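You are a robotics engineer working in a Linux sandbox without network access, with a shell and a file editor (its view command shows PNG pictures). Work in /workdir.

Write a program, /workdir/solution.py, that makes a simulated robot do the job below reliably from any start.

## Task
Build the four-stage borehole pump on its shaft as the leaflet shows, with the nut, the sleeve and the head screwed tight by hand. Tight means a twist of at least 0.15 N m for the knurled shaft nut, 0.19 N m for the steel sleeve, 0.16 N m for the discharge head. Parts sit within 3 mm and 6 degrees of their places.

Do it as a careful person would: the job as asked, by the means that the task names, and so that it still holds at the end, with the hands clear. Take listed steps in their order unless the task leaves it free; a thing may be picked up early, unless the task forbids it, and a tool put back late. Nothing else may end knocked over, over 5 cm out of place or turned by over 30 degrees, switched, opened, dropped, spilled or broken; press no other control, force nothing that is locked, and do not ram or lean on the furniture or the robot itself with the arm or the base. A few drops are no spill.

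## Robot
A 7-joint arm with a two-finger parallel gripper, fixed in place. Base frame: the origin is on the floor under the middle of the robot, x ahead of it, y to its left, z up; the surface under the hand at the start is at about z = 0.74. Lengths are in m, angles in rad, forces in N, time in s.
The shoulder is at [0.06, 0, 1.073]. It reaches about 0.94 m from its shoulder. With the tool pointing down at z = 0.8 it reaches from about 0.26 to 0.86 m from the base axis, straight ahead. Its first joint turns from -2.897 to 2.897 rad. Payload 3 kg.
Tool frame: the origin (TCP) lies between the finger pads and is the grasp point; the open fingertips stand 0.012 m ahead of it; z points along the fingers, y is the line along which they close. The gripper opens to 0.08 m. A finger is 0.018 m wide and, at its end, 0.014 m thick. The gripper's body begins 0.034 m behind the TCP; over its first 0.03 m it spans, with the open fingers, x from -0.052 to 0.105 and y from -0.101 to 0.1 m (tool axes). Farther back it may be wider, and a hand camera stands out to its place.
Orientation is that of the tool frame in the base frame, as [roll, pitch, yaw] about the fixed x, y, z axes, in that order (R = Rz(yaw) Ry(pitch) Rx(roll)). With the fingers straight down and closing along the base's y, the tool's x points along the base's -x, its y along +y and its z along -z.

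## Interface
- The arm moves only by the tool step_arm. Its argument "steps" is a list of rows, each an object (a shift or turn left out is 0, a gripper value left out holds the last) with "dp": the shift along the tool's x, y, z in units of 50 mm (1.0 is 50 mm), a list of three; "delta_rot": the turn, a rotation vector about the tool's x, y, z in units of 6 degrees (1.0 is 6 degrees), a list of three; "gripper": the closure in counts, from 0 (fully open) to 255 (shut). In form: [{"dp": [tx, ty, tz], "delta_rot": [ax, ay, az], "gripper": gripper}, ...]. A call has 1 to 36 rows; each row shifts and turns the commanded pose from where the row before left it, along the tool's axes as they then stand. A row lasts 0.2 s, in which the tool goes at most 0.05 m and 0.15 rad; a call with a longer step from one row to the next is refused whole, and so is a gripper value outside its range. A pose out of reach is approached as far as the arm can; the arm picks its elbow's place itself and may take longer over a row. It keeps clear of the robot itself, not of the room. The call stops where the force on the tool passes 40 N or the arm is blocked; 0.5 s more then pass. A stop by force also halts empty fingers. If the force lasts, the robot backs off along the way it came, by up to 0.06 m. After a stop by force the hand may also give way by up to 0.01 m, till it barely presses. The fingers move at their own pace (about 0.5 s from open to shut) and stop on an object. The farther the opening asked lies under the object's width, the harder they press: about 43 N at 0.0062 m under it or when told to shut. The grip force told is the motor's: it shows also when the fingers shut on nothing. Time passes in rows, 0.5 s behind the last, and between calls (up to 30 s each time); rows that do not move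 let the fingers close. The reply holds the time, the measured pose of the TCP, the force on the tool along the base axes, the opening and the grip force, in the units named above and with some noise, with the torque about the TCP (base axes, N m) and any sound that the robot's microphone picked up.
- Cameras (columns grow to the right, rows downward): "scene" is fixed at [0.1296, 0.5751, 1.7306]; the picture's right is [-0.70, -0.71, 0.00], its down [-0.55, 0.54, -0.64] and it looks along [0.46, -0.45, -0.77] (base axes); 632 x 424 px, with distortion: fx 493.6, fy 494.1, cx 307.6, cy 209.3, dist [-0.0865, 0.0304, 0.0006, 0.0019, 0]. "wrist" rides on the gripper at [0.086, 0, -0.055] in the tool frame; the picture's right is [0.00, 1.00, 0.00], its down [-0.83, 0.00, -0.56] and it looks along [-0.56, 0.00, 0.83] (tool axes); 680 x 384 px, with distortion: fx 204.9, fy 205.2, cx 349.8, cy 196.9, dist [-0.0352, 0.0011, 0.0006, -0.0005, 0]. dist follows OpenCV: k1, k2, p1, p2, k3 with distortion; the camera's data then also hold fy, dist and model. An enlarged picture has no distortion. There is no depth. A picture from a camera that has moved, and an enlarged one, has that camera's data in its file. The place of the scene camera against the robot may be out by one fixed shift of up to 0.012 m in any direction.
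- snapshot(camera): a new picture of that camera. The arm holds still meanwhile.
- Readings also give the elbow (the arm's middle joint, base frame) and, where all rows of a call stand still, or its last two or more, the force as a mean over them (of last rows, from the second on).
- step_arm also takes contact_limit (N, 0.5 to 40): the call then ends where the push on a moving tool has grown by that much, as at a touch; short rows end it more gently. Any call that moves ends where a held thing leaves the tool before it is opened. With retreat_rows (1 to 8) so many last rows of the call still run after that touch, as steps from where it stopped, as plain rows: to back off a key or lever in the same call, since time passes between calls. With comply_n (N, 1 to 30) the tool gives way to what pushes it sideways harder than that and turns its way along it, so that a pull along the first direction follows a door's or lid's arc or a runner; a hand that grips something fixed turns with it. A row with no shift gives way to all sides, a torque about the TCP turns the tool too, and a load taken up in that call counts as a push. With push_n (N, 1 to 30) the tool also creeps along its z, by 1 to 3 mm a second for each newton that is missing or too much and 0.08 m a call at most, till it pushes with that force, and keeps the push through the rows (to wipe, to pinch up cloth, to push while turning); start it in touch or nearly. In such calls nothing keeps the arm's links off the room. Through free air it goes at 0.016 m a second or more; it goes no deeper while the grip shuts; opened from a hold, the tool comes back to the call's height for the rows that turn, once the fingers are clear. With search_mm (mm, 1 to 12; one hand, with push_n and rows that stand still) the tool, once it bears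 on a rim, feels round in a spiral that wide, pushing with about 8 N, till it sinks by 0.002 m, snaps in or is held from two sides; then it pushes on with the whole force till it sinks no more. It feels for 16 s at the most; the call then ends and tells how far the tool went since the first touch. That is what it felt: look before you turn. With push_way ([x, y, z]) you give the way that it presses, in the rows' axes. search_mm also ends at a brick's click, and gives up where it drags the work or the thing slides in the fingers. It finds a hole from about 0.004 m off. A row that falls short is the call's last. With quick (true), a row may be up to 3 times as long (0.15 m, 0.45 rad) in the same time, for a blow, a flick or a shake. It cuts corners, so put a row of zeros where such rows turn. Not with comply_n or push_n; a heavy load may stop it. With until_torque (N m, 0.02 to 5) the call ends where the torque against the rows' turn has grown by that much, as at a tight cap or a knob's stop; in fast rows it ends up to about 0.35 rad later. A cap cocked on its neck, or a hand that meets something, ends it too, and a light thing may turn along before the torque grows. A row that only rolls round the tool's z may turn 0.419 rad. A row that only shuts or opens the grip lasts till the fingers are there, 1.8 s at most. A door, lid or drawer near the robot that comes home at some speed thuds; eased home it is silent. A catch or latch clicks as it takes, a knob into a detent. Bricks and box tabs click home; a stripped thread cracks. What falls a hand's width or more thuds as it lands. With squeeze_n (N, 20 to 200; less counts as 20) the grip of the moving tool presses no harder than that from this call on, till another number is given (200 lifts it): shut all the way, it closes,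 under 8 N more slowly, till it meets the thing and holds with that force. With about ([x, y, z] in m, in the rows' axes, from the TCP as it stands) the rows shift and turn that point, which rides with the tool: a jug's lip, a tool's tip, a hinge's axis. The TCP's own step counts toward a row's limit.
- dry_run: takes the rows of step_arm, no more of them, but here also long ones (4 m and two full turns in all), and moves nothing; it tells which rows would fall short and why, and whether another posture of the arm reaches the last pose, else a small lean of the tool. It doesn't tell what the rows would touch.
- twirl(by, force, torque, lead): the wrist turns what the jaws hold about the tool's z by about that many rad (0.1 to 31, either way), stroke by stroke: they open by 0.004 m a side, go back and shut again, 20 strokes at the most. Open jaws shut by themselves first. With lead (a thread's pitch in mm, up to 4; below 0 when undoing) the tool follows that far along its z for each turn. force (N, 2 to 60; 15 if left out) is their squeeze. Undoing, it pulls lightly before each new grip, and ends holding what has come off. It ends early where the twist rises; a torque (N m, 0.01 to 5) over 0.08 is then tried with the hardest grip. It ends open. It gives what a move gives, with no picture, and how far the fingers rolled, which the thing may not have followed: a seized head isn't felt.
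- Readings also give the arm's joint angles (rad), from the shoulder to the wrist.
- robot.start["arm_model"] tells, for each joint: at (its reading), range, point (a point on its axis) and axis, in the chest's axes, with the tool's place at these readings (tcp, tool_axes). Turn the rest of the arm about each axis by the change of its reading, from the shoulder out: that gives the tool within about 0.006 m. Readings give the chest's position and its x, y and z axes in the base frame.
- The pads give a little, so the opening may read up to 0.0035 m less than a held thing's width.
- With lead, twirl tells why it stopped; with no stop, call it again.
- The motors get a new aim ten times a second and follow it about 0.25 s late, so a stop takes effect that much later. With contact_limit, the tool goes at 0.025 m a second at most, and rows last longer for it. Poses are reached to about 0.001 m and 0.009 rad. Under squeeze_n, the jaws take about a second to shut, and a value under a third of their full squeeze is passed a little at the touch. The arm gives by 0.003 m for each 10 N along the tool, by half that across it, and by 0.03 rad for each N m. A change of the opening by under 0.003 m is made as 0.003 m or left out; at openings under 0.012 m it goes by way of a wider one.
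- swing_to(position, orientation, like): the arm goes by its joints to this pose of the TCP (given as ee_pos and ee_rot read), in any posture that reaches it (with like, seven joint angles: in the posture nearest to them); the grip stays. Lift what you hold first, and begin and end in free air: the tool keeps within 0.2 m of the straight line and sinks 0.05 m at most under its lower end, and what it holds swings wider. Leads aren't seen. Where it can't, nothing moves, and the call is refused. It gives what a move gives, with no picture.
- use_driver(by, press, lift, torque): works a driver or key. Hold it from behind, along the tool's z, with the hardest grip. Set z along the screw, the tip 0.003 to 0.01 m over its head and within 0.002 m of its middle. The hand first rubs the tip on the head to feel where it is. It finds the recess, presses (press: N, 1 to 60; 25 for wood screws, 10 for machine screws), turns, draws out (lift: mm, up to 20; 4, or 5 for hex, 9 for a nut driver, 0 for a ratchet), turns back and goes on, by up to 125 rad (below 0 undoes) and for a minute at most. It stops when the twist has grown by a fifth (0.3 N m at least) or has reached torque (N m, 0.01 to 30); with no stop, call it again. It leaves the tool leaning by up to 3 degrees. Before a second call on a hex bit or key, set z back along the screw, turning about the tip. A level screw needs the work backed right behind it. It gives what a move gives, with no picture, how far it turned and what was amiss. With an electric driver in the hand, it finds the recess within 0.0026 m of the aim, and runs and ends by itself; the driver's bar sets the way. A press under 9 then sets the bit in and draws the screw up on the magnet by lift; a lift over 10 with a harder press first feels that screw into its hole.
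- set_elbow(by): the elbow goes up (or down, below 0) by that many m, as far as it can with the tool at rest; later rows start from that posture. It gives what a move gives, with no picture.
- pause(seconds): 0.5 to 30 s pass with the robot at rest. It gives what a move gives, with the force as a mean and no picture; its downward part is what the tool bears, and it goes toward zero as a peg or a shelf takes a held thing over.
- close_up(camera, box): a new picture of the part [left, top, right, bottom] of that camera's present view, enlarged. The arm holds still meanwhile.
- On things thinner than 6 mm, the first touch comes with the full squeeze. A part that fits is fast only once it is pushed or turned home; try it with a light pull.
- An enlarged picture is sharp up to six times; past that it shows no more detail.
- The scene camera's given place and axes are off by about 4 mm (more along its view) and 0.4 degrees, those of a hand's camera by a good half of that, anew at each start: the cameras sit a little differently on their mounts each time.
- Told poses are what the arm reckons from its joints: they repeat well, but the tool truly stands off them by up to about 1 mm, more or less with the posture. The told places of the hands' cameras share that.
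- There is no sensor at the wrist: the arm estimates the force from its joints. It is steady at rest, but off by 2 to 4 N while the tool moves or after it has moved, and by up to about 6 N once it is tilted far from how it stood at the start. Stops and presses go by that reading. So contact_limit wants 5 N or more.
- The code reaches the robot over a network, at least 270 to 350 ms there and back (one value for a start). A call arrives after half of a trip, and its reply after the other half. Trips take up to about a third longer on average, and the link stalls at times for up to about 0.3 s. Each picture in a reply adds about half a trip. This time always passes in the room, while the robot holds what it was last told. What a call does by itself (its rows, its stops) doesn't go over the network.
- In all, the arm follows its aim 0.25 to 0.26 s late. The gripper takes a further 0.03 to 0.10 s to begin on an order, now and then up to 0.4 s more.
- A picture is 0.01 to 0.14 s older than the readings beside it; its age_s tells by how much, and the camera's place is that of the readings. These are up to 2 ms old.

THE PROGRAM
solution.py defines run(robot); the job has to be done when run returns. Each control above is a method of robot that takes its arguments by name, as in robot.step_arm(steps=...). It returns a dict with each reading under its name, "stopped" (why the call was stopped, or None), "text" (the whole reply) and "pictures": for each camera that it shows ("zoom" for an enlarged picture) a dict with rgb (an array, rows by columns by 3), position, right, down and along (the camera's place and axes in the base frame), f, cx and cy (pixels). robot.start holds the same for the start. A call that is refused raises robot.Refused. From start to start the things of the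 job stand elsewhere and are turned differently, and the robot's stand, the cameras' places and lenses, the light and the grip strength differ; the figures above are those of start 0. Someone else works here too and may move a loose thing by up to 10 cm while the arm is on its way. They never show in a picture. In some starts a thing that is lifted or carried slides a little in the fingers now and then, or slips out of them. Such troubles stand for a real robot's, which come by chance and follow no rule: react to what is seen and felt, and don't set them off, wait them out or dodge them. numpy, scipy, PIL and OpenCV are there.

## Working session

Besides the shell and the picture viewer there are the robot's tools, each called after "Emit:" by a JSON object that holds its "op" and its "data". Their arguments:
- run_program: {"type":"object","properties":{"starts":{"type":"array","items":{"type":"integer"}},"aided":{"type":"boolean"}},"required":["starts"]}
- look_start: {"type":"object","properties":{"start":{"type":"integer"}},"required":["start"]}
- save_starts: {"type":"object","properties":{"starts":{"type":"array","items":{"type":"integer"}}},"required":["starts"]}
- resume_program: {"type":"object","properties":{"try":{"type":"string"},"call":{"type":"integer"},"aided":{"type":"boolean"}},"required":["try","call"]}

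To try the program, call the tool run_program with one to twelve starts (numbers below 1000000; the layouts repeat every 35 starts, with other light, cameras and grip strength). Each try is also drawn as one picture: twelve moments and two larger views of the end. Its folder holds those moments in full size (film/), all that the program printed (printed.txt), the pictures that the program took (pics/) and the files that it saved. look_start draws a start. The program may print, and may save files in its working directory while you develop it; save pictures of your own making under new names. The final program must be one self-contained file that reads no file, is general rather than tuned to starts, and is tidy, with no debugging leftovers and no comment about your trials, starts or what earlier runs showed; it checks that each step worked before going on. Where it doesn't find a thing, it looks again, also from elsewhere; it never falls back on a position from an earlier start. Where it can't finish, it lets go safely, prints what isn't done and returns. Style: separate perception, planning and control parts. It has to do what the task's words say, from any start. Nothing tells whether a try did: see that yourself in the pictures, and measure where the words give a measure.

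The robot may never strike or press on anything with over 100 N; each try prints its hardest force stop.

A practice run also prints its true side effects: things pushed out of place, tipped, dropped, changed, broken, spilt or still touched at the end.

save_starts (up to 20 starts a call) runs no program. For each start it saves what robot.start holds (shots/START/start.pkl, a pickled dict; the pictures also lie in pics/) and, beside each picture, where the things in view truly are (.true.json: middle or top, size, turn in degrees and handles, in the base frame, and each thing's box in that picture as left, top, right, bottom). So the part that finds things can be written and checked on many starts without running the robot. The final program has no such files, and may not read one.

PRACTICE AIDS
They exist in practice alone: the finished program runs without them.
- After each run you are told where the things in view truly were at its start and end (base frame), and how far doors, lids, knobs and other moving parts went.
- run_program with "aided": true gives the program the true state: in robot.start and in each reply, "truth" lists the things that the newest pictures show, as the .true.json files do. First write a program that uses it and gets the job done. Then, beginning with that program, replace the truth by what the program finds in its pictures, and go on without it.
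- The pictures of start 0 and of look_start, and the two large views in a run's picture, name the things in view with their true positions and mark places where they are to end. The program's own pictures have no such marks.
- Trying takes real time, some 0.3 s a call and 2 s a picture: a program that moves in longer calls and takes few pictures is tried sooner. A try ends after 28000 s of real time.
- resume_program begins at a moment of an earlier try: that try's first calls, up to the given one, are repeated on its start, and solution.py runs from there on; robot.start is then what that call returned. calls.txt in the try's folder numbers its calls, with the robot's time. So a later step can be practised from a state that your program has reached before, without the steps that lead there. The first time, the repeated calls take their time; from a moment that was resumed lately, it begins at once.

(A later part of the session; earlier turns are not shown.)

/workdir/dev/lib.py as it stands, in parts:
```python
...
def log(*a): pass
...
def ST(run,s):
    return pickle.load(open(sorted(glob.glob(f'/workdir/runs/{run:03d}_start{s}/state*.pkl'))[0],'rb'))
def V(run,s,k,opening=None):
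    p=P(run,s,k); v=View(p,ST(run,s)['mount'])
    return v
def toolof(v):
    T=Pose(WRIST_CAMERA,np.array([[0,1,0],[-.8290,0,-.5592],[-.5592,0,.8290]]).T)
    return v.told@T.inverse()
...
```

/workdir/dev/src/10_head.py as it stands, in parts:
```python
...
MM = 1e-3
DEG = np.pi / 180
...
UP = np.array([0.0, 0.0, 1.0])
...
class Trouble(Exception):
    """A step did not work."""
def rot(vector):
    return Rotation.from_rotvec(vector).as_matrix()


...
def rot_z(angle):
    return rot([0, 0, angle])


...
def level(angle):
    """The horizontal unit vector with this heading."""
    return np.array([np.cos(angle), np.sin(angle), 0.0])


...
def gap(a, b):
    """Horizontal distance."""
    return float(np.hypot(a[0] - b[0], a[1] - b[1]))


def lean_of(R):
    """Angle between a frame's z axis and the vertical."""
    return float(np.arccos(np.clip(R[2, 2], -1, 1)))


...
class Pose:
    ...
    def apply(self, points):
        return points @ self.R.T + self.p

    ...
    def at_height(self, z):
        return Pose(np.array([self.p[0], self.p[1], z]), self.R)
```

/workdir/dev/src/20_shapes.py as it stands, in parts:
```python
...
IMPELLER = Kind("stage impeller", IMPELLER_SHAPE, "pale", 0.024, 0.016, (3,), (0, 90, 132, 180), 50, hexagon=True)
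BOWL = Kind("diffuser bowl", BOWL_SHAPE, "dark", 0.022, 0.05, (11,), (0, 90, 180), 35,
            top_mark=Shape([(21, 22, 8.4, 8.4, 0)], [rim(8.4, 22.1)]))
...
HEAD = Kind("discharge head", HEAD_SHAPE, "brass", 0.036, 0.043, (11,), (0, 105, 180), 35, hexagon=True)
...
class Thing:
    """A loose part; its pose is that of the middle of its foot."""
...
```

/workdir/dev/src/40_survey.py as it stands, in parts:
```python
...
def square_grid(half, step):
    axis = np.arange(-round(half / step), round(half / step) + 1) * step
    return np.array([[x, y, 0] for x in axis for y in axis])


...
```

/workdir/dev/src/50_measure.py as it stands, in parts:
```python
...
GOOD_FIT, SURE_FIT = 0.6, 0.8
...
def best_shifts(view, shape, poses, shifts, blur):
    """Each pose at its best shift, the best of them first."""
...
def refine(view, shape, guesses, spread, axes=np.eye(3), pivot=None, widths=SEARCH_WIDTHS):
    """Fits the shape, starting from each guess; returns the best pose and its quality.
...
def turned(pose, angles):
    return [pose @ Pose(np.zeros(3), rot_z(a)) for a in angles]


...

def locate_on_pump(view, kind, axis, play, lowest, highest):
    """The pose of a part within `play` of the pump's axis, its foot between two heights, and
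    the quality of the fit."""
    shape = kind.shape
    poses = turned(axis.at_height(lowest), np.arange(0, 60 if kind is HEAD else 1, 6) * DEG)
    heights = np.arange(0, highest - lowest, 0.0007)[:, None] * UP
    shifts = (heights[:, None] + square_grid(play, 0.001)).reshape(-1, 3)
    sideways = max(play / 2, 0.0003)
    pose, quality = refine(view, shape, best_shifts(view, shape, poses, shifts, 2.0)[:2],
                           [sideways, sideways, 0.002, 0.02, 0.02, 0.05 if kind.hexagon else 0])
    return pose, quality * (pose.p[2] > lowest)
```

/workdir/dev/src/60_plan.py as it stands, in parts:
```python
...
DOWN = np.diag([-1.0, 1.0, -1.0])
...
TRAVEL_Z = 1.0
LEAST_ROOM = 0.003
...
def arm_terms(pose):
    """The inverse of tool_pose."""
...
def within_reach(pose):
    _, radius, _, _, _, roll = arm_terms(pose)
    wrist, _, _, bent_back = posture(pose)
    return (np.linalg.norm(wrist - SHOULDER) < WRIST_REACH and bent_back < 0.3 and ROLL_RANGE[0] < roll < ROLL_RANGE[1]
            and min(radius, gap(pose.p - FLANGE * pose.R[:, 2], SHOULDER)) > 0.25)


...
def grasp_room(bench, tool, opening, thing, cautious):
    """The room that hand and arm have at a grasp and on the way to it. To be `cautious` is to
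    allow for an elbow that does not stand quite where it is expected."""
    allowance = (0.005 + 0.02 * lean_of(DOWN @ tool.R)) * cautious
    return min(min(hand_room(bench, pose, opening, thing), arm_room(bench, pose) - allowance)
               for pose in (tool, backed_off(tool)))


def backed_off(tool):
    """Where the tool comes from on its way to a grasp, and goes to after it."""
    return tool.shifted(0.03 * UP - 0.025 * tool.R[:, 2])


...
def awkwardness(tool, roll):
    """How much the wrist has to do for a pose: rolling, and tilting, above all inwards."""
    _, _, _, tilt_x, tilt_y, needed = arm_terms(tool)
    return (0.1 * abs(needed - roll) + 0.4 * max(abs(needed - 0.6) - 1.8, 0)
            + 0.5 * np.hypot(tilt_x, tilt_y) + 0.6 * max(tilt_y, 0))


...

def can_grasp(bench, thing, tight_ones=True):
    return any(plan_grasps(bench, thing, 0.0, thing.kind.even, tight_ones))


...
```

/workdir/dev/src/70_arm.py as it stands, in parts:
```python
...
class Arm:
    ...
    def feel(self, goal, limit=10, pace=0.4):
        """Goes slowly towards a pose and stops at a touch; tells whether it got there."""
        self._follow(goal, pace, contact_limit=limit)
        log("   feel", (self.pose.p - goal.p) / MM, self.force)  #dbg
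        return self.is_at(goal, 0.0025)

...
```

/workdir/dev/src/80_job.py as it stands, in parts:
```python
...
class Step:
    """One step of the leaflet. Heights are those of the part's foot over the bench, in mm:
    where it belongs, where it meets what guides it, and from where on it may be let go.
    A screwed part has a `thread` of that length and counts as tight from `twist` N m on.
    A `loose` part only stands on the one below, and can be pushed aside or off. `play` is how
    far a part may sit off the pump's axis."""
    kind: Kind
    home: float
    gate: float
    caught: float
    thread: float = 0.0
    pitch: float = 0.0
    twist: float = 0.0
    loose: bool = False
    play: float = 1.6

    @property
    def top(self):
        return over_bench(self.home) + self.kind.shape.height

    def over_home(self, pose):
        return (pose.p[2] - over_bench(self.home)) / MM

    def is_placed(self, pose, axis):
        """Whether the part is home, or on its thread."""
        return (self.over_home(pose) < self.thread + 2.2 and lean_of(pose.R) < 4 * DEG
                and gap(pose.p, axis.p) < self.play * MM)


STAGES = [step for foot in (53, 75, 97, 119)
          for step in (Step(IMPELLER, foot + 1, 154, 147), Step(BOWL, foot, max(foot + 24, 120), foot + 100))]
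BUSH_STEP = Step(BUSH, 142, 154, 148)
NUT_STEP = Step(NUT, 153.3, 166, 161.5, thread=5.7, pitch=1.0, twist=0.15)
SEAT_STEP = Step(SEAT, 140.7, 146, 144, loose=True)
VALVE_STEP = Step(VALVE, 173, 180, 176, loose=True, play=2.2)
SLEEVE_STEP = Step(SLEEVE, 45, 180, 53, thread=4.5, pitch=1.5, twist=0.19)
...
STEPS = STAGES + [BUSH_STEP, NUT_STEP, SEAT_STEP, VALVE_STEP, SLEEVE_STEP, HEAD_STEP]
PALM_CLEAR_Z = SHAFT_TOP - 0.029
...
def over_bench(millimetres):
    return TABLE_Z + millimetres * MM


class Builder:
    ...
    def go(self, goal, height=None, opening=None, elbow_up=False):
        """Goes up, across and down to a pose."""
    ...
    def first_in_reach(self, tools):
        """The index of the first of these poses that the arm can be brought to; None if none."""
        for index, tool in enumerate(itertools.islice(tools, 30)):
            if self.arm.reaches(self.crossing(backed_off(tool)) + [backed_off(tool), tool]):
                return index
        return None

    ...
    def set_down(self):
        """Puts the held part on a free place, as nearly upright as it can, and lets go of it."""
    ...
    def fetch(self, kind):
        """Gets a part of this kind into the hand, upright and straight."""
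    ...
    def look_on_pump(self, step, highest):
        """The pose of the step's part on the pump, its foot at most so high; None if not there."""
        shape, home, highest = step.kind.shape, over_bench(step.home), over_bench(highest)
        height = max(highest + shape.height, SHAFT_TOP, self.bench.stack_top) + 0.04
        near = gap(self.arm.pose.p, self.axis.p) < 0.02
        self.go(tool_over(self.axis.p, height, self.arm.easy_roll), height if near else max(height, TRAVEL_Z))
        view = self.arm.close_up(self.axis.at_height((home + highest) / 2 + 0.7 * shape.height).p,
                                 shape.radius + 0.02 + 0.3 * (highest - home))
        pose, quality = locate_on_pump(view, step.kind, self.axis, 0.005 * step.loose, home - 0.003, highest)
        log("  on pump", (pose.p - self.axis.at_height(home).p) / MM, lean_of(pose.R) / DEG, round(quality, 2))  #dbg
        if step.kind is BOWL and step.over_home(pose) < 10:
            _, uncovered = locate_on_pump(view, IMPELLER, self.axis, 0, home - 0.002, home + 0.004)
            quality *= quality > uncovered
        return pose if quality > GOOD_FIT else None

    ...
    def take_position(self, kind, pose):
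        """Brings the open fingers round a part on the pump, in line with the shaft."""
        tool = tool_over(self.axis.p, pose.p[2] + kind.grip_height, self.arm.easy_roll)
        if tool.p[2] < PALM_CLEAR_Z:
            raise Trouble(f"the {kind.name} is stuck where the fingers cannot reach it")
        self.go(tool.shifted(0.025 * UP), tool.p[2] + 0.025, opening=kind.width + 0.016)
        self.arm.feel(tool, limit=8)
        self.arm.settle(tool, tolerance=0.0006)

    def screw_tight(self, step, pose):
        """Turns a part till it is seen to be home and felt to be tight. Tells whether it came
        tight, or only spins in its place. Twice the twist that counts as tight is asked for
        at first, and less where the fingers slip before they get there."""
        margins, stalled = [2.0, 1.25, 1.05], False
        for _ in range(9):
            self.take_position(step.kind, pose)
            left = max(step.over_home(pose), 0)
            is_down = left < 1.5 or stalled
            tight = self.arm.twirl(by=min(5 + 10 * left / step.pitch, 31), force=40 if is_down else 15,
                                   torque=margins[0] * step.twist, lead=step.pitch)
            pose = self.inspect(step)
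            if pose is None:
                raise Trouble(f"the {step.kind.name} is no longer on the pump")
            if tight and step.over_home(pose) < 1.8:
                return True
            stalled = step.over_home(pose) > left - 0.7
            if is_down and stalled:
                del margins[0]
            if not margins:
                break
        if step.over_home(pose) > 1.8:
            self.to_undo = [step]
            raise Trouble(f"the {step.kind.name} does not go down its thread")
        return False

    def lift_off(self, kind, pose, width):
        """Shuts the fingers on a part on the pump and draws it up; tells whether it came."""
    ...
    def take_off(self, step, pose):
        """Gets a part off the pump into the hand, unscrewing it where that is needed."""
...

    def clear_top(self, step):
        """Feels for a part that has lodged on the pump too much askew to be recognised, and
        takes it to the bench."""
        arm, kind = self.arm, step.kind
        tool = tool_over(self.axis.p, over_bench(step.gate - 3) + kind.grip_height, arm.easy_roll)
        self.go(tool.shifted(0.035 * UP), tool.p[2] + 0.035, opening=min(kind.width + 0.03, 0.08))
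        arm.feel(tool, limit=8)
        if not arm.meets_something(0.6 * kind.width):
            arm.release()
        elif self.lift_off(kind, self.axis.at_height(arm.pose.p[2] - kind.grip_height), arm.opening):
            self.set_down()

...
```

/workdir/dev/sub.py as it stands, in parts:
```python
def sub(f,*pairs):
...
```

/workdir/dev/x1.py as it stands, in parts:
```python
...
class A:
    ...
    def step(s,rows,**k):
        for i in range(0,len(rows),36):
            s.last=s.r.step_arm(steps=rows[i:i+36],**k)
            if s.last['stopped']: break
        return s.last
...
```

View /tmp/a.png

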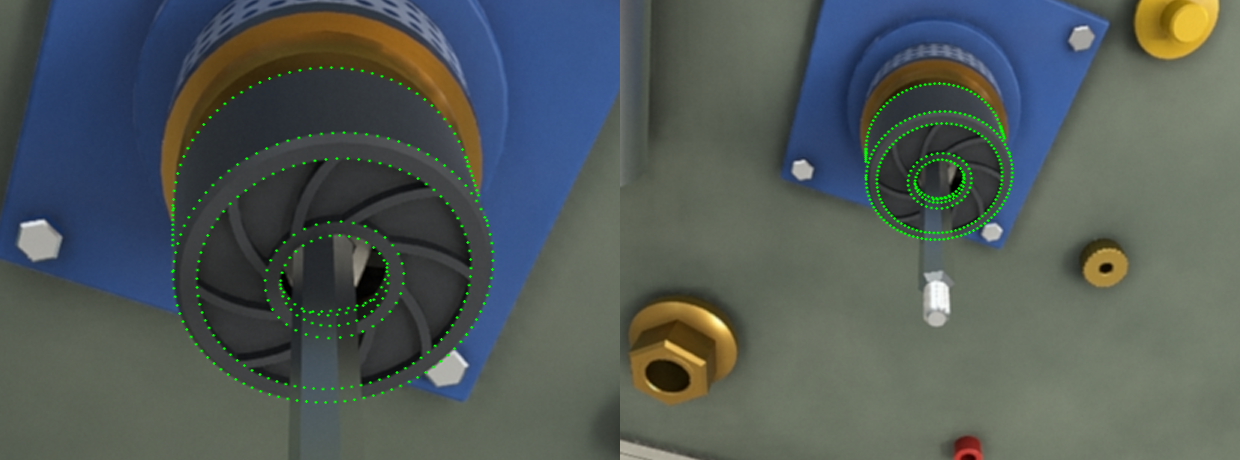

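```bash
cd /workdir && cp -r dev/src dev/src_051 && cat > /tmp/e4.py <<'E'
exec(open('/workdir/dev/sub.py').read())
sub('50_measure.py',
(('def locate_on_pump(',None),'''def locate_on_pump(view, kind, axis, slack, lowest, highest):
    """The pose of a part within `slack` of the pump's axis, its foot between two heights, and
    the quality of the fit. With slack, it is taken to hang askew where that fits clearly better."""
    shape = kind.shape
    heights = np.arange(0, highest - lowest, 0.0007)[:, None] * UP
    shifts = (heights[:, None] + square_grid(slack, 0.001)).reshape(-1, 3)

    def fit(poses, lean):
        sideways = max(slack / 2, 0.0003)
        pose, quality = refine(view, shape, best_shifts(view, shape, poses, shifts, 2.0)[:2],
                               [sideways, sideways, 0.002, lean, lean, 0.05 if kind.hexagon else 0])
        return pose, quality * (pose.p[2] > lowest)

    foot = axis.at_height(lowest)
    straight = fit(turned(foot, np.arange(0, 60 if kind is HEAD else 1, 6) * DEG), 0.02)
    if not slack or straight[1] > SURE_FIT:
        return straight
    askew = fit([Pose(foot.p, rot(9 * DEG * level(way))) for way in np.arange(0, 360, 45) * DEG], 0.1)
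    return askew if askew[1] > straight[1] + 0.04 and lean_of(askew[0].R) > 5 * DEG else straight
'''))
sub('60_plan.py',
('''def can_grasp(''','''def side_grasps(bench, thing, roll):
    """Tool poses that take a part low on the shaft from the side, with room for hand and arm,
    the best first."""
    point, rated = thing.pose.apply((thing.kind.shape.height - 0.003) * UP), []
    for turn, pitch in itertools.product(range(0, 360, 15), range(-85, 90, 10)):
        tool = Pose(point, rot_z(turn * DEG) @ DOWN @ rot([0, pitch * DEG, 0]))
        if within_reach(tool) and within_reach(tool.at_height(TRAVEL_Z)):
            room = grasp_room(bench, tool, thing.kind.width + 0.022, thing, True)
            if room > LEAST_ROOM:
                rated.append((awkwardness(tool, roll) + 120 * max(0.008 - room, 0), tool))
    return [tool for _, tool in sorted(rated, key=lambda r: r[0])]


def can_grasp('''))
sub('80_job.py',
('''    A `loose` part only stands on the one below, and can be pushed aside or off. `play` is how
    far a part may sit off the pump's axis."""''','''    A `loose` part only stands on the one below, and can be pushed aside or off. `slack` is how
    far off the pump's axis a part can come to lie, and `play` how far it may."""'''),
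('''    play: float = 1.6
''','''    slack: float = 0.0
    play: float = 1.6
'''),
('''          for step in (Step(IMPELLER, foot + 1, 154, 147), Step(BOWL, foot, max(foot + 24, 120), foot + 100))]''',
'''          for step in (Step(IMPELLER, foot + 1, 154, 147),
                       Step(BOWL, foot, max(foot + 24, 120), foot + 100, slack=4, play=2.2))]'''),
("144, loose=True)","144, loose=True, slack=5)"),
("loose=True, play=2.2)","loose=True, slack=5, play=2.2)"),
("0.005 * step.loose,","step.slack * MM,"),
('''        if tool.p[2] < PALM_CLEAR_Z:
            raise Trouble(f"the {kind.name} is stuck where the fingers cannot reach it")
''',''),
('''    def clear_top(self, step):''','''    def take_off_sideways(self, kind, pose):
        """Takes a part to the bench that sits too low on the shaft to be reached from above."""
        upright = self.axis.at_height(pose.p[2])
        tools = side_grasps(self.bench, Thing(kind, upright), self.arm.roll)
        index = self.first_in_reach(tools)
        if index is None:
            raise Trouble(f"the {kind.name} is stuck where the fingers cannot reach it")
        log("  side grasp", arm_terms(tools[index]))  #dbg
        self.go(backed_off(tools[index]), opening=kind.width + 0.022, elbow_up=True)
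        if not self.arm.feel(tools[index], limit=8):
            raise Trouble(f"the hand touched something on its way to the {kind.name}")
        if not self.lift_off(kind, upright, kind.width):
            raise Trouble(f"the {kind.name} does not come off the pump")
        self.set_down()

    def clear_top(self, step):'''),
('''            if pose is None:
                self.fetch(step.kind)
            else:
                self.take_off(step, pose)
''','''            if pose is None:
                self.fetch(step.kind)
            elif pose.p[2] + step.kind.grip_height < PALM_CLEAR_Z:
                self.take_off_sideways(step.kind, pose)
                self.fetch(step.kind)
            else:
                self.take_off(step, pose)
'''))
E
python3 /tmp/e4.py; cat > /tmp/y8.py <<'E'
exec(open('/workdir/dev/lib.py').read())
from multiprocessing import Pool
import time
jobs=[]
for d in sorted(glob.glob('runs/0[3-5]*_start*')):
    r=int(d[5:8]); s=int(d.split('start')[1])
    if r not in (36,38,45,51): continue
    cur=None;after=False
    for l in open(d+'/printed.txt'):
        m=re.search(r'STEP (\d+)',l)
        if m: cur=int(m[1])
        m=re.search(r'p(\d+)\]   on pump \[\s*(\S+)\s+(\S+)\s+(\S+?)\s*\] (\S+) (\S+)',l)
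        if m and cur<12 and STEPS[cur].slack: jobs.append((r,s,int(m[1]),cur,float(m[6])))
def f(j):
    r,s,k,i,q0=j; v=V(r,s,k); axis=Pose(*ST(r,s)['axis']); st=STEPS[i]; home=over_bench(st.home)
    wide=toolof(v).p[2]-.04-st.kind.shape.height>over_bench(160) and st.kind is BOWL
    t=time.time()
    p,q=locate_on_pump(v,st.kind,axis,st.slack*MM,home-.003,over_bench(168) if wide else home+.006)
    if st.kind is BOWL and st.over_home(p)<10: q*= q>locate_on_pump(v,IMPELLER,axis,0,home-.002,home+.004)[1]
    return [gap(p.p,axis.p)/MM,st.over_home(p),lean_of(p.R)/DEG,q,q0,st.is_placed(p,axis),wide,time.time()-t]
with Pool(2) as p: R=np.array(p.map(f,jobs),float)
print(len(jobs))
for j,x in zip(jobs,R):
    if not(x[3]>.66 and x[5] and x[4]>.6): print(j[:4],x.round(2))
E
time python3 /tmp/y8.py
```

```text
273
(36, 19, 76, 10) [ 0.8  -3.57  0.84  0.    0.    1.    0.    0.8 ]
(36, 19, 77, 10) [ 1.89 -2.22  0.59  0.38  0.38  0.    0.    0.8 ]
(36, 2, 33, 1) [0.96 3.44 8.57 0.8  0.47 0.   0.   0.46]
(36, 2, 34, 1) [1.4  3.69 8.04 0.8  0.65 0.   1.   4.61]
(38, 47, 81, 11) [6.8  1.69 0.39 0.32 0.32 0.   0.   0.6 ]
(38, 47, 82, 11) [ 7.38 -1.03  0.18  0.28  0.28  0.    0.    0.57]
(38, 47, 83, 11) [ 6.03 -3.31  0.26  0.    0.97  0.    0.    0.51]
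(38, 47, 87, 11) [5.19 1.06 0.27 0.94 0.94 0.   0.   0.08]
(38, 47, 88, 11) [5.02 1.02 0.23 0.95 0.95 0.   0.   0.08]
(38, 47, 91, 11) [ 7.02 -2.27  9.88  0.43  0.    0.    0.    0.53]
(38, 47, 92, 11) [ 7.29 -2.42 10.04  0.45  0.31  0.    0.    0.55]
(38, 47, 93, 11) [ 7.91 -2.5   8.09  0.47  0.96  0.    0.    0.53]
(45, 52, 79, 11) [3.73 1.25 0.29 0.97 0.97 0.   0.   0.09]
(45, 52, 80, 11) [3.66 1.06 0.29 0.95 0.95 0.   0.   0.09]
(45, 76, 119, 10) [1.88 0.2  0.29 0.79 0.79 0.   0.   0.73]
(45, 89, 76, 11) [6.15 0.4  0.11 0.96 0.96 0.   0.   0.08]
(45, 89, 77, 11) [5.92 0.44 0.12 0.96 0.96 0.   0.   0.09]
(45, 89, 80, 11) [ 6.77 -2.57 10.1   0.44  0.    0.    0.    0.56]
(45, 89, 81, 11) [ 7.76 -1.76 10.19  0.46  0.    0.    0.    0.52]
(45, 89, 82, 11) [8.38 3.27 0.37 0.27 0.96 0.   0.   0.44]
(51, 78, 26, 1) [1.12 3.29 9.11 0.82 0.59 0.   0.   0.4 ]
(51, 78, 27, 1) [1.05 5.97 1.   0.71 0.72 0.   1.   4.16]
(51, 78, 28, 1) [0.07 4.67 9.25 0.74 0.66 0.   1.   4.09]
(51, 78, 29, 1) [1.18 2.77 8.93 0.79 0.69 0.   1.   3.5 ]
(51, 78, 30, 1) [0.59 4.72 9.41 0.8  0.7  0.   1.   3.41]
(51, 78, 31, 1) [0.32 4.98 9.25 0.74 0.66 0.   1.   3.2 ]
(51, 78, 32, 1) [0.55 4.17 9.16 0.74 0.69 0.   1.   3.35]
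(51, 78, 33, 1) [0.39 4.19 9.39 0.74 0.7  0.   1.   2.59]
(51, 78, 34, 1) [0.44 4.56 9.33 0.76 0.71 0.   1.   2.59]
(51, 78, 35, 1) [0.2  4.96 9.45 0.8  0.71 0.   1.   2.77]
(51, 78, 36, 1) [1.26 5.99 0.93 0.7  0.66 0.   1.   2.81]
(51, 78, 37, 1) [0.19 5.2  9.4  0.79 0.71 0.   1.   2.89]
(51, 78, 38, 1) [0.24 4.9  9.53 0.78 0.7  0.   1.   2.94]
(51, 85, 87, 11) [ 8.   -3.    9.3   0.54  0.4   0.    0.    0.49]
(51, 85, 88, 11) [7.59 5.12 0.58 0.33 0.33 0.   0.   0.49]
(51, 85, 89, 11) [9.2  0.3  0.02 0.41 0.98 0.   0.   0.49]
real	1m19.125s
user	1m56.508s
sys	0m10.174s
```

```bash
cd /workdir; ls; ls dev dev/src dev/exp; wc -l dev/src/*.py; cat dev/build.py
```

```text
dev
pics
runs
shots
solution.py
start0
dev:
benches.pkl
brief.sh
build.py
cam.py
core0.py
dbg.py
exp
final_37.py
lib.py
mont.py
src
src_051
src_v1
sub.py
x0.py
x1.py

dev/exp:
flip.py
flipnut.py
head1.py
head2.py
head3.py
lodged.py
nut.py
one.py
pull.py
rest.py
stand.py
tip.py
unflip.py

dev/src:
10_head.py
20_shapes.py
30_fit.py
35_hand.py
40_survey.py
50_measure.py
60_plan.py
70_arm.py
80_job.py
   89 dev/src/10_head.py
  218 dev/src/20_shapes.py
  141 dev/src/30_fit.py
   18 dev/src/35_hand.py
  294 dev/src/40_survey.py
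  182 dev/src/50_measure.py
  373 dev/src/60_plan.py
  177 dev/src/70_arm.py
  577 dev/src/80_job.py
 2069 total
# build.py final | dev [run step [experiment.py]]
import sys,glob,base64,zlib,pickle
src=''.join(open(f).read() for f in sorted(glob.glob('/workdir/dev/src/*.py')))
if sys.argv[1]=='final':
    src=''.join(l for l in src.splitlines(True) if not l.rstrip().endswith('#dbg'))
else:
    src+=open('/workdir/dev/dbg.py').read()
    if len(sys.argv)>2:
        d=glob.glob('/workdir/runs/%03d_start%s'%(int(sys.argv[2].split(':')[0]),(sys.argv[2].split(':')+['*'])[1]))[0]; f=(glob.glob(d+'/state%02d.pkl'%int(sys.argv[3]))+glob.glob(d+'/state%03d.pkl'%int(sys.argv[3])))[0]
        b=open(f,'rb').read(); print(d,'call',pickle.loads(b)['call'])
        src+='STATE=%r\nFIRST=%d\n'%(base64.b64encode(zlib.compress(b)),int(sys.argv[3]))
        if len(sys.argv)>4: src+=open(sys.argv[4]).read()
    else: src+='STATE=None\n'
compile(src,'solution.py','exec'); open('/workdir/solution.py','w').write(src)
```

```bash
cd /workdir; cat dev/src/10_head.py dev/src/20_shapes.py dev/src/30_fit.py
```

```text
"""Builds the four-stage borehole pump on its shaft.

Parts of the program:
  shapes      what the parts look like and how they are held
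  perception  colour survey of the bench, edge fits of single parts, camera calibration
  planning    reach, clearance, choice of grasps and of free places
  control     arm motions
  job         the steps of the leaflet, each checked before the next
"""
import copy
import itertools
from dataclasses import dataclass, field

import cv2
import numpy as np
from scipy.ndimage import maximum_filter1d
from scipy.spatial.transform import Rotation

MM = 1e-3
DEG = np.pi / 180
TABLE_Z = 0.74
UP = np.array([0.0, 0.0, 1.0])
SHOULDER = np.array([0.06, 0.0, 1.073])


class Trouble(Exception):
    """A step did not work."""


def rot(vector):
    return Rotation.from_rotvec(vector).as_matrix()


def rotvec(matrix):
    return Rotation.from_matrix(matrix).as_rotvec()


def rot_z(angle):
    return rot([0, 0, angle])


def unit(v):
    return v / np.maximum(np.linalg.norm(v, axis=-1, keepdims=True), 1e-12)


def wrap(angle, period=2 * np.pi):
    return (angle + period / 2) % period - period / 2


def level(angle):
    """The horizontal unit vector with this heading."""
    return np.array([np.cos(angle), np.sin(angle), 0.0])


def heading(v):
    return np.arctan2(v[1], v[0])


def gap(a, b):
    """Horizontal distance."""
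    return float(np.hypot(a[0] - b[0], a[1] - b[1]))


def lean_of(R):
    """Angle between a frame's z axis and the vertical."""
    return float(np.arccos(np.clip(R[2, 2], -1, 1)))


@dataclass
class Pose:
    p: np.ndarray
    R: np.ndarray = field(default_factory=lambda: np.eye(3))

    def __matmul__(self, other):
        return Pose(self.p + self.R @ other.p, self.R @ other.R)

    def inverse(self):
        return Pose(-self.R.T @ self.p, self.R.T)

    def apply(self, points):
        return points @ self.R.T + self.p

    def shifted(self, by):
        return Pose(self.p + by, self.R)

    def at_height(self, z):
        return Pose(np.array([self.p[0], self.p[1], z]), self.R)


# ======================================================================================
# Shapes (sizes in mm, z up from the foot; a polygon's radius is taken across its flats)
# ======================================================================================

def rim(radius, z, sides=0, centre=(0, 0), turn=0.0):
    """Points and tangents of a level circle, or of a polygon with a corner at `turn`."""
    count = 12 * int(np.clip(radius / 3, 3, 8))
    a = (np.arange(count) + 0.5) / count * 2 * np.pi
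    normal = (np.floor(a * sides / (2 * np.pi)) + 0.5) * 2 * np.pi / sides if sides else a
    r = radius / np.cos(a - normal)
    a, normal = a + turn, normal + turn
    points = np.c_[centre[0] + r * np.cos(a), centre[1] + r * np.sin(a), np.full(count, z)]
    return points * MM, np.c_[-np.sin(normal), np.cos(normal), np.zeros(count)]


def line(a, b, count):
    a, b = np.array(a, float), np.array(b, float)
    share = (np.arange(count)[:, None] + 0.5) / count
    return (a + share * (b - a)) * MM, np.tile(unit(b - a), (count, 1))


def hex_ridges(r0, z0, r1, z1, count):
    corners = [level(k * 60 * DEG) / np.cos(30 * DEG) for k in range(6)]
    return [line(c * r0 + z0 * UP, c * r1 + z1 * UP, count) for c in corners]


class Shape:
    """A stack of bodies (z0, z1, r0, r1, sides), less bores, with the edges that show."""

    def __init__(self, bodies, edges, bores=()):
        self.bodies, self.bores = bodies, bores
        self.points = np.vstack([e[0] for e in edges])
        self.tangents = np.vstack([e[1] for e in edges])
        self.height = max(b[1] for b in bodies) * MM
        self.radius = max(max(b[2:4]) for b in bodies) * MM
        self.profile = MM * np.array([(r / np.cos(np.pi / sides) if sides else r, z)
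                                      for z0, z1, r0, r1, sides in bodies for r, z in ((r0, z0), (r1, z1))])

    def depth_below(self, R):
        """How far the lowest point lies under the middle of the foot, in this attitude."""
        lean = lean_of(R)
        return float((self.profile @ [np.sin(lean), -np.cos(lean)]).max())

    @staticmethod
    def _within(points, bodies, margin):
        x, y, z = np.moveaxis(points / MM, -1, 0)
        distance, angle = np.hypot(x, y), np.arctan2(y, x)
        found = np.zeros(z.shape, bool)
        for z0, z1, r0, r1, sides in bodies:
            reach = distance
            if sides:
                corner = np.pi / 4 if sides == 4 else 0.0
                reach = distance * np.cos((angle - corner) % (2 * np.pi / sides) - np.pi / sides)
            found |= (z > z0 + margin / 2) & (z < z1 - margin / 2) & (
                reach < r0 + (r1 - r0) * (z - z0) / (z1 - z0) - margin)
        return found

    def contains(self, points):
        return self._within(points, self.bodies, 0.2) & ~self._within(points, self.bores, -0.2)

    def visible_edges(self, eye):
        """Points and tangents of the edges and flanks seen from `eye` (the shape's frame)."""
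        edges = [(self.points, self.tangents)]
        distance = np.hypot(*eye[:2]) / MM
        for z0, z1, r0, r1, sides in self.bodies:
            if not sides and r0 == r1 and z1 - z0 > 5 and distance > 1.2 * r0:
                for side in (-1, 1):
                    foot = r0 * level(heading(eye) + side * np.arccos(r0 / distance))
                    edges.append(line(foot + z0 * UP, foot + z1 * UP, int(min(z1 - z0, 60) / 1.5)))
        points, tangents = (np.vstack(e) for e in zip(*edges))
        ways = unit(eye - points)
        rays = points[:, None] + ways[:, None] * self._probes(points, ways)[..., None]
        seen = ~self.contains(rays).any(axis=1)
        return points[seen], tangents[seen]

    def _probes(self, points, ways):
        """Distances along rays at which to test for the shape: some spread out, and those at
        which the rays pass just under the bodies' end faces and flanks."""
        z0, z1, r0, r1, _ = np.array(self.bodies, float).T * MM
        spread = np.tile(np.geomspace(0.7 * MM, 2 * self.radius + self.height, 20), (len(points), 1))
        faces = (np.r_[z0 + 0.6 * MM, z1 - 0.6 * MM] - points[:, 2:]) / (ways[:, 2:] + 1e-9)
        a, b, c = ((u * v)[:, :2].sum(axis=1)[:, None] for u, v in ((ways, ways), (ways, points), (points, points)))
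        root = np.sqrt(np.maximum(b * b - a * (c - (np.minimum(r0, r1) - MM) ** 2), 0))
        return np.maximum(np.hstack([spread, faces, (root - b) / (a + 1e-9), (-root - b) / (a + 1e-9)]), 0.7 * MM)


IMPELLER_SHAPE = Shape(
    [(0, 2.2, 20, 20, 0), (0, 22, 6.9, 6.9, 6)],
    [rim(20, 0.6), rim(20, 1.8), rim(19.4, 2.4), rim(6.9, 21.6, 6), rim(4.45, 22, 6), rim(4.1, 21.6, 6),
     *hex_ridges(6.9, 11, 6.9, 21.5, 6), rim(4.3, -0.1, 6)],
    [(0, 22, 4.15, 4.15, 6)])
BOWL_SHAPE = Shape(
    [(0, 21, 25, 25, 0), (20, 22, 26, 24, 0)],
    [rim(24.9, 0.4), rim(24.9, 21.2), rim(21.3, 22.1), rim(8.4, 22.1), rim(10.8, 22.1),
     rim(24.4, -0.1), rim(21.4, 0), rim(8.6, 18.9)],
    [(0, 22, 8.4, 8.4, 0), (0, 19, 21.4, 21.4, 0)])
BUSH_SHAPE = Shape(
    [(0, 11.8, 8.4, 8.4, 0)],
    [rim(8.4, 0.5), rim(8.4, 11.6), rim(4.8, 11.7), rim(7.9, -0.1), rim(4.8, 0)],
    [(0, 12, 4.8, 4.8, 0)])
NUT_SHAPE = Shape(
    [(0, 12, 10.6, 10.6, 0)],
    [rim(10.5, 0.6), rim(10.6, 11.9), rim(3.3, 12), rim(10.2, -0.1), rim(3.3, 0)],
    [(0, 12, 3.2, 3.2, 0)])
SEAT_SHAPE = Shape(
    [(0, 35.5, 25, 25, 0), (34, 37, 26.5, 23.5, 0)],
    [rim(25, 0.3), rim(24.9, 35.6), rim(10.2, 36.2), rim(24.5, -0.1), rim(21.5, 0), rim(10.3, 34.4)],
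    [(0, 37, 10.2, 10.2, 0), (0, 34.5, 21.5, 21.5, 0)])
VALVE_SHAPE = Shape(
    [(0, 5, 10, 10, 0), (4.9, 7.8, 16, 16, 0), (7.5, 9.8, 15, 7, 0), (9.8, 22.6, 7, 7, 0), (22, 24, 7.4, 6, 0)],
    [rim(15.9, 5), rim(15.9, 7.8), rim(6.9, 22.6), rim(6, 24), rim(10, 1.4), rim(8.6, 0)])
HEAD_SHAPE = Shape(
    [(0, 8, 25.5, 25.5, 0), (7.8, 13.6, 27.9, 27.9, 0), (13, 19, 28.8, 20, 0),
     (12, 36.6, 18.5, 18.5, 6), (35, 38.4, 19.8, 17, 6)],
    [rim(27.9, 7.9), rim(27.9, 13.6), rim(18.5, 36.6, 6), rim(16.9, 38.5, 6), rim(11.1, 38.2),
     *hex_ridges(18.5, 20, 18.5, 36.6, 8), rim(24, 0), rim(20.8, 0), rim(20.8, 8.6), rim(11.2, 18.5)],
    [(0, 39, 11.1, 11.1, 0), (0, 9, 20.8, 20.8, 0), (8.8, 13.5, 20.8, 13.2, 0), (13, 18.5, 13.2, 12, 0)])
SLEEVE_SHAPE = Shape(
    [(0, 141, 28, 28, 0)],
    [rim(28, 0), rim(26, 0), rim(28, 141), rim(26, 141)],
    [(0, 141, 26, 26, 0)])

BOLTS = [(x, y) for x in (-46, 46) for y in (-46, 46)]
STAND_SHAPE = Shape(
    [(0, 6.5, 55, 55, 4), (6, 17, 36, 36, 0), (15, 45, 28, 28, 0), (44, 51.5, 25.5, 25.5, 0),
     (52, 152, 4.3, 4.3, 0)],
    [rim(55, 6.5, 4, turn=45 * DEG), rim(28, 45), rim(24, 53), rim(2, 165),
     *(rim(4.6, 10.5, centre=b) for b in BOLTS)])
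SHAFT_SHAPE = Shape(
    [(53, 150.7, 4, 4, 6), (150, 153.4, 4.3, 2.95, 6), (153, 164, 3, 3, 0)],
    [rim(4, 150.7, 6), rim(2.95, 153.4, 6), *hex_ridges(4, 150.7, 2.95, 153.4, 4),
     *hex_ridges(4, 115, 4, 150.7, 10)])
SHAFT_TOP = TABLE_Z + 165 * MM


@dataclass(frozen=True)
class Kind:
    """A sort of part. Upright, it is gripped `grip_height` over its foot, where it is `width`
    wide; otherwise at one of its `waists` (mm), where it is widest. It stays on the bench at
    the leans in `rests`; it `rights_itself` from a lean of so many degrees, and `settles` into
    the other rests from so many. An `even` part looks the same either way up; one with a
    `top_mark` does but for that."""
    name: str
    shape: Shape
    colour: str
    grip_height: float
    width: float
    waists: tuple
    rests: tuple
    rights_itself: int
    settles: int = 10
    even: bool = False
    hexagon: bool = False
    heavy: bool = False
    top_mark: Shape = None

    def comes_to_rest(self, lean):
        """The lean at which the part ends up when it is let go at this one."""
        if lean < (self.rights_itself + 5) * DEG:
            return 0.0
        return min(np.array(self.rests) * DEG, key=lambda rest: abs(rest - lean))


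IMPELLER = Kind("stage impeller", IMPELLER_SHAPE, "pale", 0.024, 0.016, (3,), (0, 90, 132, 180), 50, hexagon=True)
BOWL = Kind("diffuser bowl", BOWL_SHAPE, "dark", 0.022, 0.05, (11,), (0, 90, 180), 35,
            top_mark=Shape([(21, 22, 8.4, 8.4, 0)], [rim(8.4, 22.1)]))
BUSH = Kind("shaft bush", BUSH_SHAPE, "red", 0.015, 0.017, (6,), (0, 90, 180), 25, even=True)
NUT = Kind("shaft nut", NUT_SHAPE, "brass", 0.015, 0.022, (6,), (0, 90, 180), 25, settles=25, even=True)
SEAT = Kind("valve seat", SEAT_SHAPE, "blue", 0.036, 0.05, (12, 18, 25), (0, 90, 180), 25,
            top_mark=Shape([(35, 36, 10.2, 10.2, 0)], [rim(10.2, 36.2)]))
VALVE = Kind("check valve", VALVE_SHAPE, "yellow", 0.025, 0.014, (7,), (0, 119, 180), 50)
SLEEVE = Kind("steel sleeve", SLEEVE_SHAPE, "steel", 0.136, 0.056, (15, 35, 70, 106, 126), (0, 90, 180), 0,
              even=True, heavy=True)
HEAD = Kind("discharge head", HEAD_SHAPE, "brass", 0.036, 0.043, (11,), (0, 105, 180), 35, hexagon=True)


@dataclass(eq=False)
class Thing:
    """A loose part; its pose is that of the middle of its foot."""
    kind: Kind
    pose: Pose

    @property
    def centre(self):
        return self.pose.apply(UP * self.kind.shape.height / 2)

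    @property
    def upright(self):
        return lean_of(self.pose.R) < 15 * DEG

    @property
    def on_end(self):
        return abs(self.pose.R[2, 2]) > np.cos(15 * DEG)

    def moved(self, motion):
        return Thing(self.kind, motion @ self.pose)

    def turned_over(self):
        """The same room, taken up with the ends changed."""
        return Thing(self.kind, self.pose @ Pose(self.kind.shape.height * UP, rot([0, np.pi, 0])))

    def outline(self):
        return prism(self.pose, self.kind.shape.radius, self.kind.shape.height)


def prism(pose, radius, height, sides=16, turn=0.0):
    ring = [radius * level(turn + 2 * np.pi * k / sides) for k in range(sides)]
    return pose.apply(np.array([p + z * UP for p in ring for z in (0, height)]))


def standing_at(point, yaw=0.0):
    return Pose(np.array([point[0], point[1], TABLE_Z]), rot_z(yaw))


def resting_at(shape, point, yaw, lean):
    """A shape on the bench, its middle over `point` and its axis leaning towards `yaw`."""
    R = rot_z(yaw) @ rot([0, lean, 0])
    return Pose(point - R[:, 2] * shape.height / 2, R).at_height(TABLE_Z + shape.depth_below(R))
# ======================================================================================
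# Perception: cameras and edge fits
# ======================================================================================

class View:
    """A picture with its camera. `mount` corrects the camera's told place and axes;
    `screen` tells which base-frame points the robot's own hand hides from it."""

    def __init__(self, picture, mount=np.zeros(6), screen=None):
        self.rgb = picture["rgb"]
        self.size = np.array(self.rgb.shape[1::-1])
        self.told = Pose(np.array(picture["position"], float),
                         np.array([picture[k] for k in ("right", "down", "along")], float).T)
        self.focal = np.array([picture["f"], picture.get("fy", picture["f"])], float)
        self.centre = np.array([picture["cx"], picture["cy"]], float)
        self.dist = np.array(picture.get("dist", np.zeros(5)), float)
        self.screen = screen
        self._gradients = {}
        self.set_mount(mount)

    def set_mount(self, mount):
        self.pose = self.told @ Pose(mount[:3], rot(mount[3:]))

    def project(self, points):
        """Pixels of base-frame points; points behind the camera fall far outside."""
        local = (points - self.pose.p) @ self.pose.R
        x, y = np.moveaxis(local[..., :2] / np.maximum(local[..., 2:], 1e-4), -1, 0)
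        if self.dist.any():
            k1, k2, p1, p2, k3 = self.dist
            r2 = np.minimum(x * x + y * y, 6.0)
            k = 1 + r2 * (k1 + r2 * (k2 + r2 * k3))
            x, y = (x * k + 2 * p1 * x * y + p2 * (r2 + 2 * x * x),
                    y * k + p1 * (r2 + 2 * y * y) + 2 * p2 * x * y)
        return self.centre + self.focal * np.stack([x, y], axis=-1)

    def in_frame(self, pixels, margin=2):
        return ((pixels >= margin) & (pixels <= self.size - 1 - margin)).all(axis=-1)

    def shows(self, points):
        shown = self.in_frame(self.project(points))
        return shown & ~self.screen(points) if self.screen else shown

    def scale_at(self, point):
        """Pixels per metre."""
        return self.focal[0] / max((point - self.pose.p) @ self.pose.R[:, 2], 0.01)

    def normals(self, points, tangents):
        along = unit(self.project(points + tangents * 1e-4) - self.project(points))
        return along[..., ::-1] * [1, -1]

    def contrast(self, pixels, normals, blur):
        """Strength of the edges at these pixels, across the given normals."""
        if blur not in self._gradients:
            smooth = cv2.GaussianBlur(np.log(self.rgb.astype(np.float32) + 20), (0, 0), blur)
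            self._gradients[blur] = [cv2.Sobel(smooth, cv2.CV_32F, *d, scale=blur / 8)
                                     for d in ((1, 0), (0, 1))]
        gx, gy = (sample(g, pixels) for g in self._gradients[blur])
        return np.linalg.norm(gx * normals[..., :1] + gy * normals[..., 1:], axis=-1)


def sample(image, pixels):
    """Interpolated values of an image at an array of pixels (0 outside of it)."""
    flat = np.clip(pixels.reshape(-1, 2), -1e4, 1e4).astype(np.float32)
    rows = -(-len(flat) // 1024)
    padded = np.resize(flat, (rows, 1024, 2))
    values = cv2.remap(image, padded, None, cv2.INTER_LINEAR)
    return values.reshape(rows * 1024, -1)[:len(flat)].reshape(pixels.shape[:-1] + image.shape[2:])


FAINT_EDGE, CLEAR_EDGE = 0.012, 0.06
SEARCH_WIDTHS = (8, 5, 3, 2.5)


def edges_in_view(view, shape, pose):
    points, tangents = shape.visible_edges(pose.inverse().apply(view.pose.p))
    shown = view.shows(pose.apply(points))
    return points[shown], tangents[shown]


def edge_scores(view, shape, pose, shifts, blur):
    """How well the shape's edges lie on the picture's, for each shift of the pose."""
    points, tangents = edges_in_view(view, shape, pose)
    if len(points) < 20:
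        return np.zeros(len(shifts))
    keep = slice(None, None, max(1, len(points) // 120))
    points, tangents = pose.apply(points[keep]), tangents[keep] @ pose.R.T
    normals = view.normals(points, tangents)
    pixels = view.project(points + np.asarray(shifts)[:, None])
    along = view.contrast(pixels, normals[:, ::-1] * [1, -1], blur)
    across = view.contrast(pixels, normals, blur)
    return (np.minimum(across, CLEAR_EDGE) / CLEAR_EDGE * (across > 1.5 * along)).mean(axis=1)


def nearest_edges(view, pixels, normals, width):
    """Offsets along the normals to the edges near these pixels, and the edges' weights."""
    offsets = np.linspace(-width, width, int(4 * width) + 1)
    profile = view.contrast(pixels[:, None] + normals[:, None] * offsets[:, None], normals[:, None], 1.0)
    middle = profile[:, 1:-1]
    peak = (middle >= profile[:, :-2]) & (middle > profile[:, 2:]) & (middle > FAINT_EDGE)
    merit = peak * np.sqrt(middle) * np.exp(-(offsets[1:-1] / width) ** 2)
    row, best = np.arange(len(pixels)), merit.argmax(axis=1)
    left, top, right = (profile[row, best + k] for k in range(3))
    finer = 0.5 * (left - right) / np.minimum(left - 2 * top + right, -1e-9)
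    found = offsets[best + 1] + np.clip(finer, -0.5, 0.5) * (offsets[1] - offsets[0])
    return found, peak[row, best] * np.minimum(top / CLEAR_EDGE, 1.0)


def fit_edges(views, shape, place, start, spread, widths=SEARCH_WIDTHS):
    """Adjusts the numbers `start` till the shape at the pose `place(numbers)` lies on the
    edges in the views. `spread` tells how far each number may be expected to be off.
    Returns the adjusted numbers."""
    start, spread = np.array(start, float), np.array(spread, float)
    numbers = start.copy()
    for width in widths:
        pose = place(numbers)
        edges = [edges_in_view(v, shape, pose) for v in views]
        if sum(len(points) for points, _ in edges) < 30:
            break

        def pixels_at(trial):
            placed = place(trial)
            return [v.project(placed.apply(points)) for v, (points, _) in zip(views, edges)]

        for _ in range(3):
            pose = place(numbers)
            normals = [v.normals(pose.apply(p), t @ pose.R.T) for v, (p, t) in zip(views, edges)]
            pixels = pixels_at(numbers)
            hits = [nearest_edges(v, px, n, width) for v, px, n in zip(views, pixels, normals) if len(px)]
            misses, weights = (np.concatenate(h) for h in zip(*hits))
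            slopes = np.array([
                ((np.vstack(pixels_at(numbers + step)) - np.vstack(pixels)) * np.vstack(normals)).sum(axis=1)
                for step in np.diag(spread * 1e-3)]).T / 1e-3
            change = np.zeros(len(numbers))
            for _ in range(4):
                trust = 0.2 * weights / (1 + ((misses - slopes @ change) / (0.3 * width)) ** 2)
                change = np.linalg.solve(slopes.T @ (slopes * trust[:, None]) + np.eye(len(numbers)),
                                         slopes.T @ (trust * misses) - (numbers - start) / spread)
            numbers = numbers + change * spread
    return numbers
```

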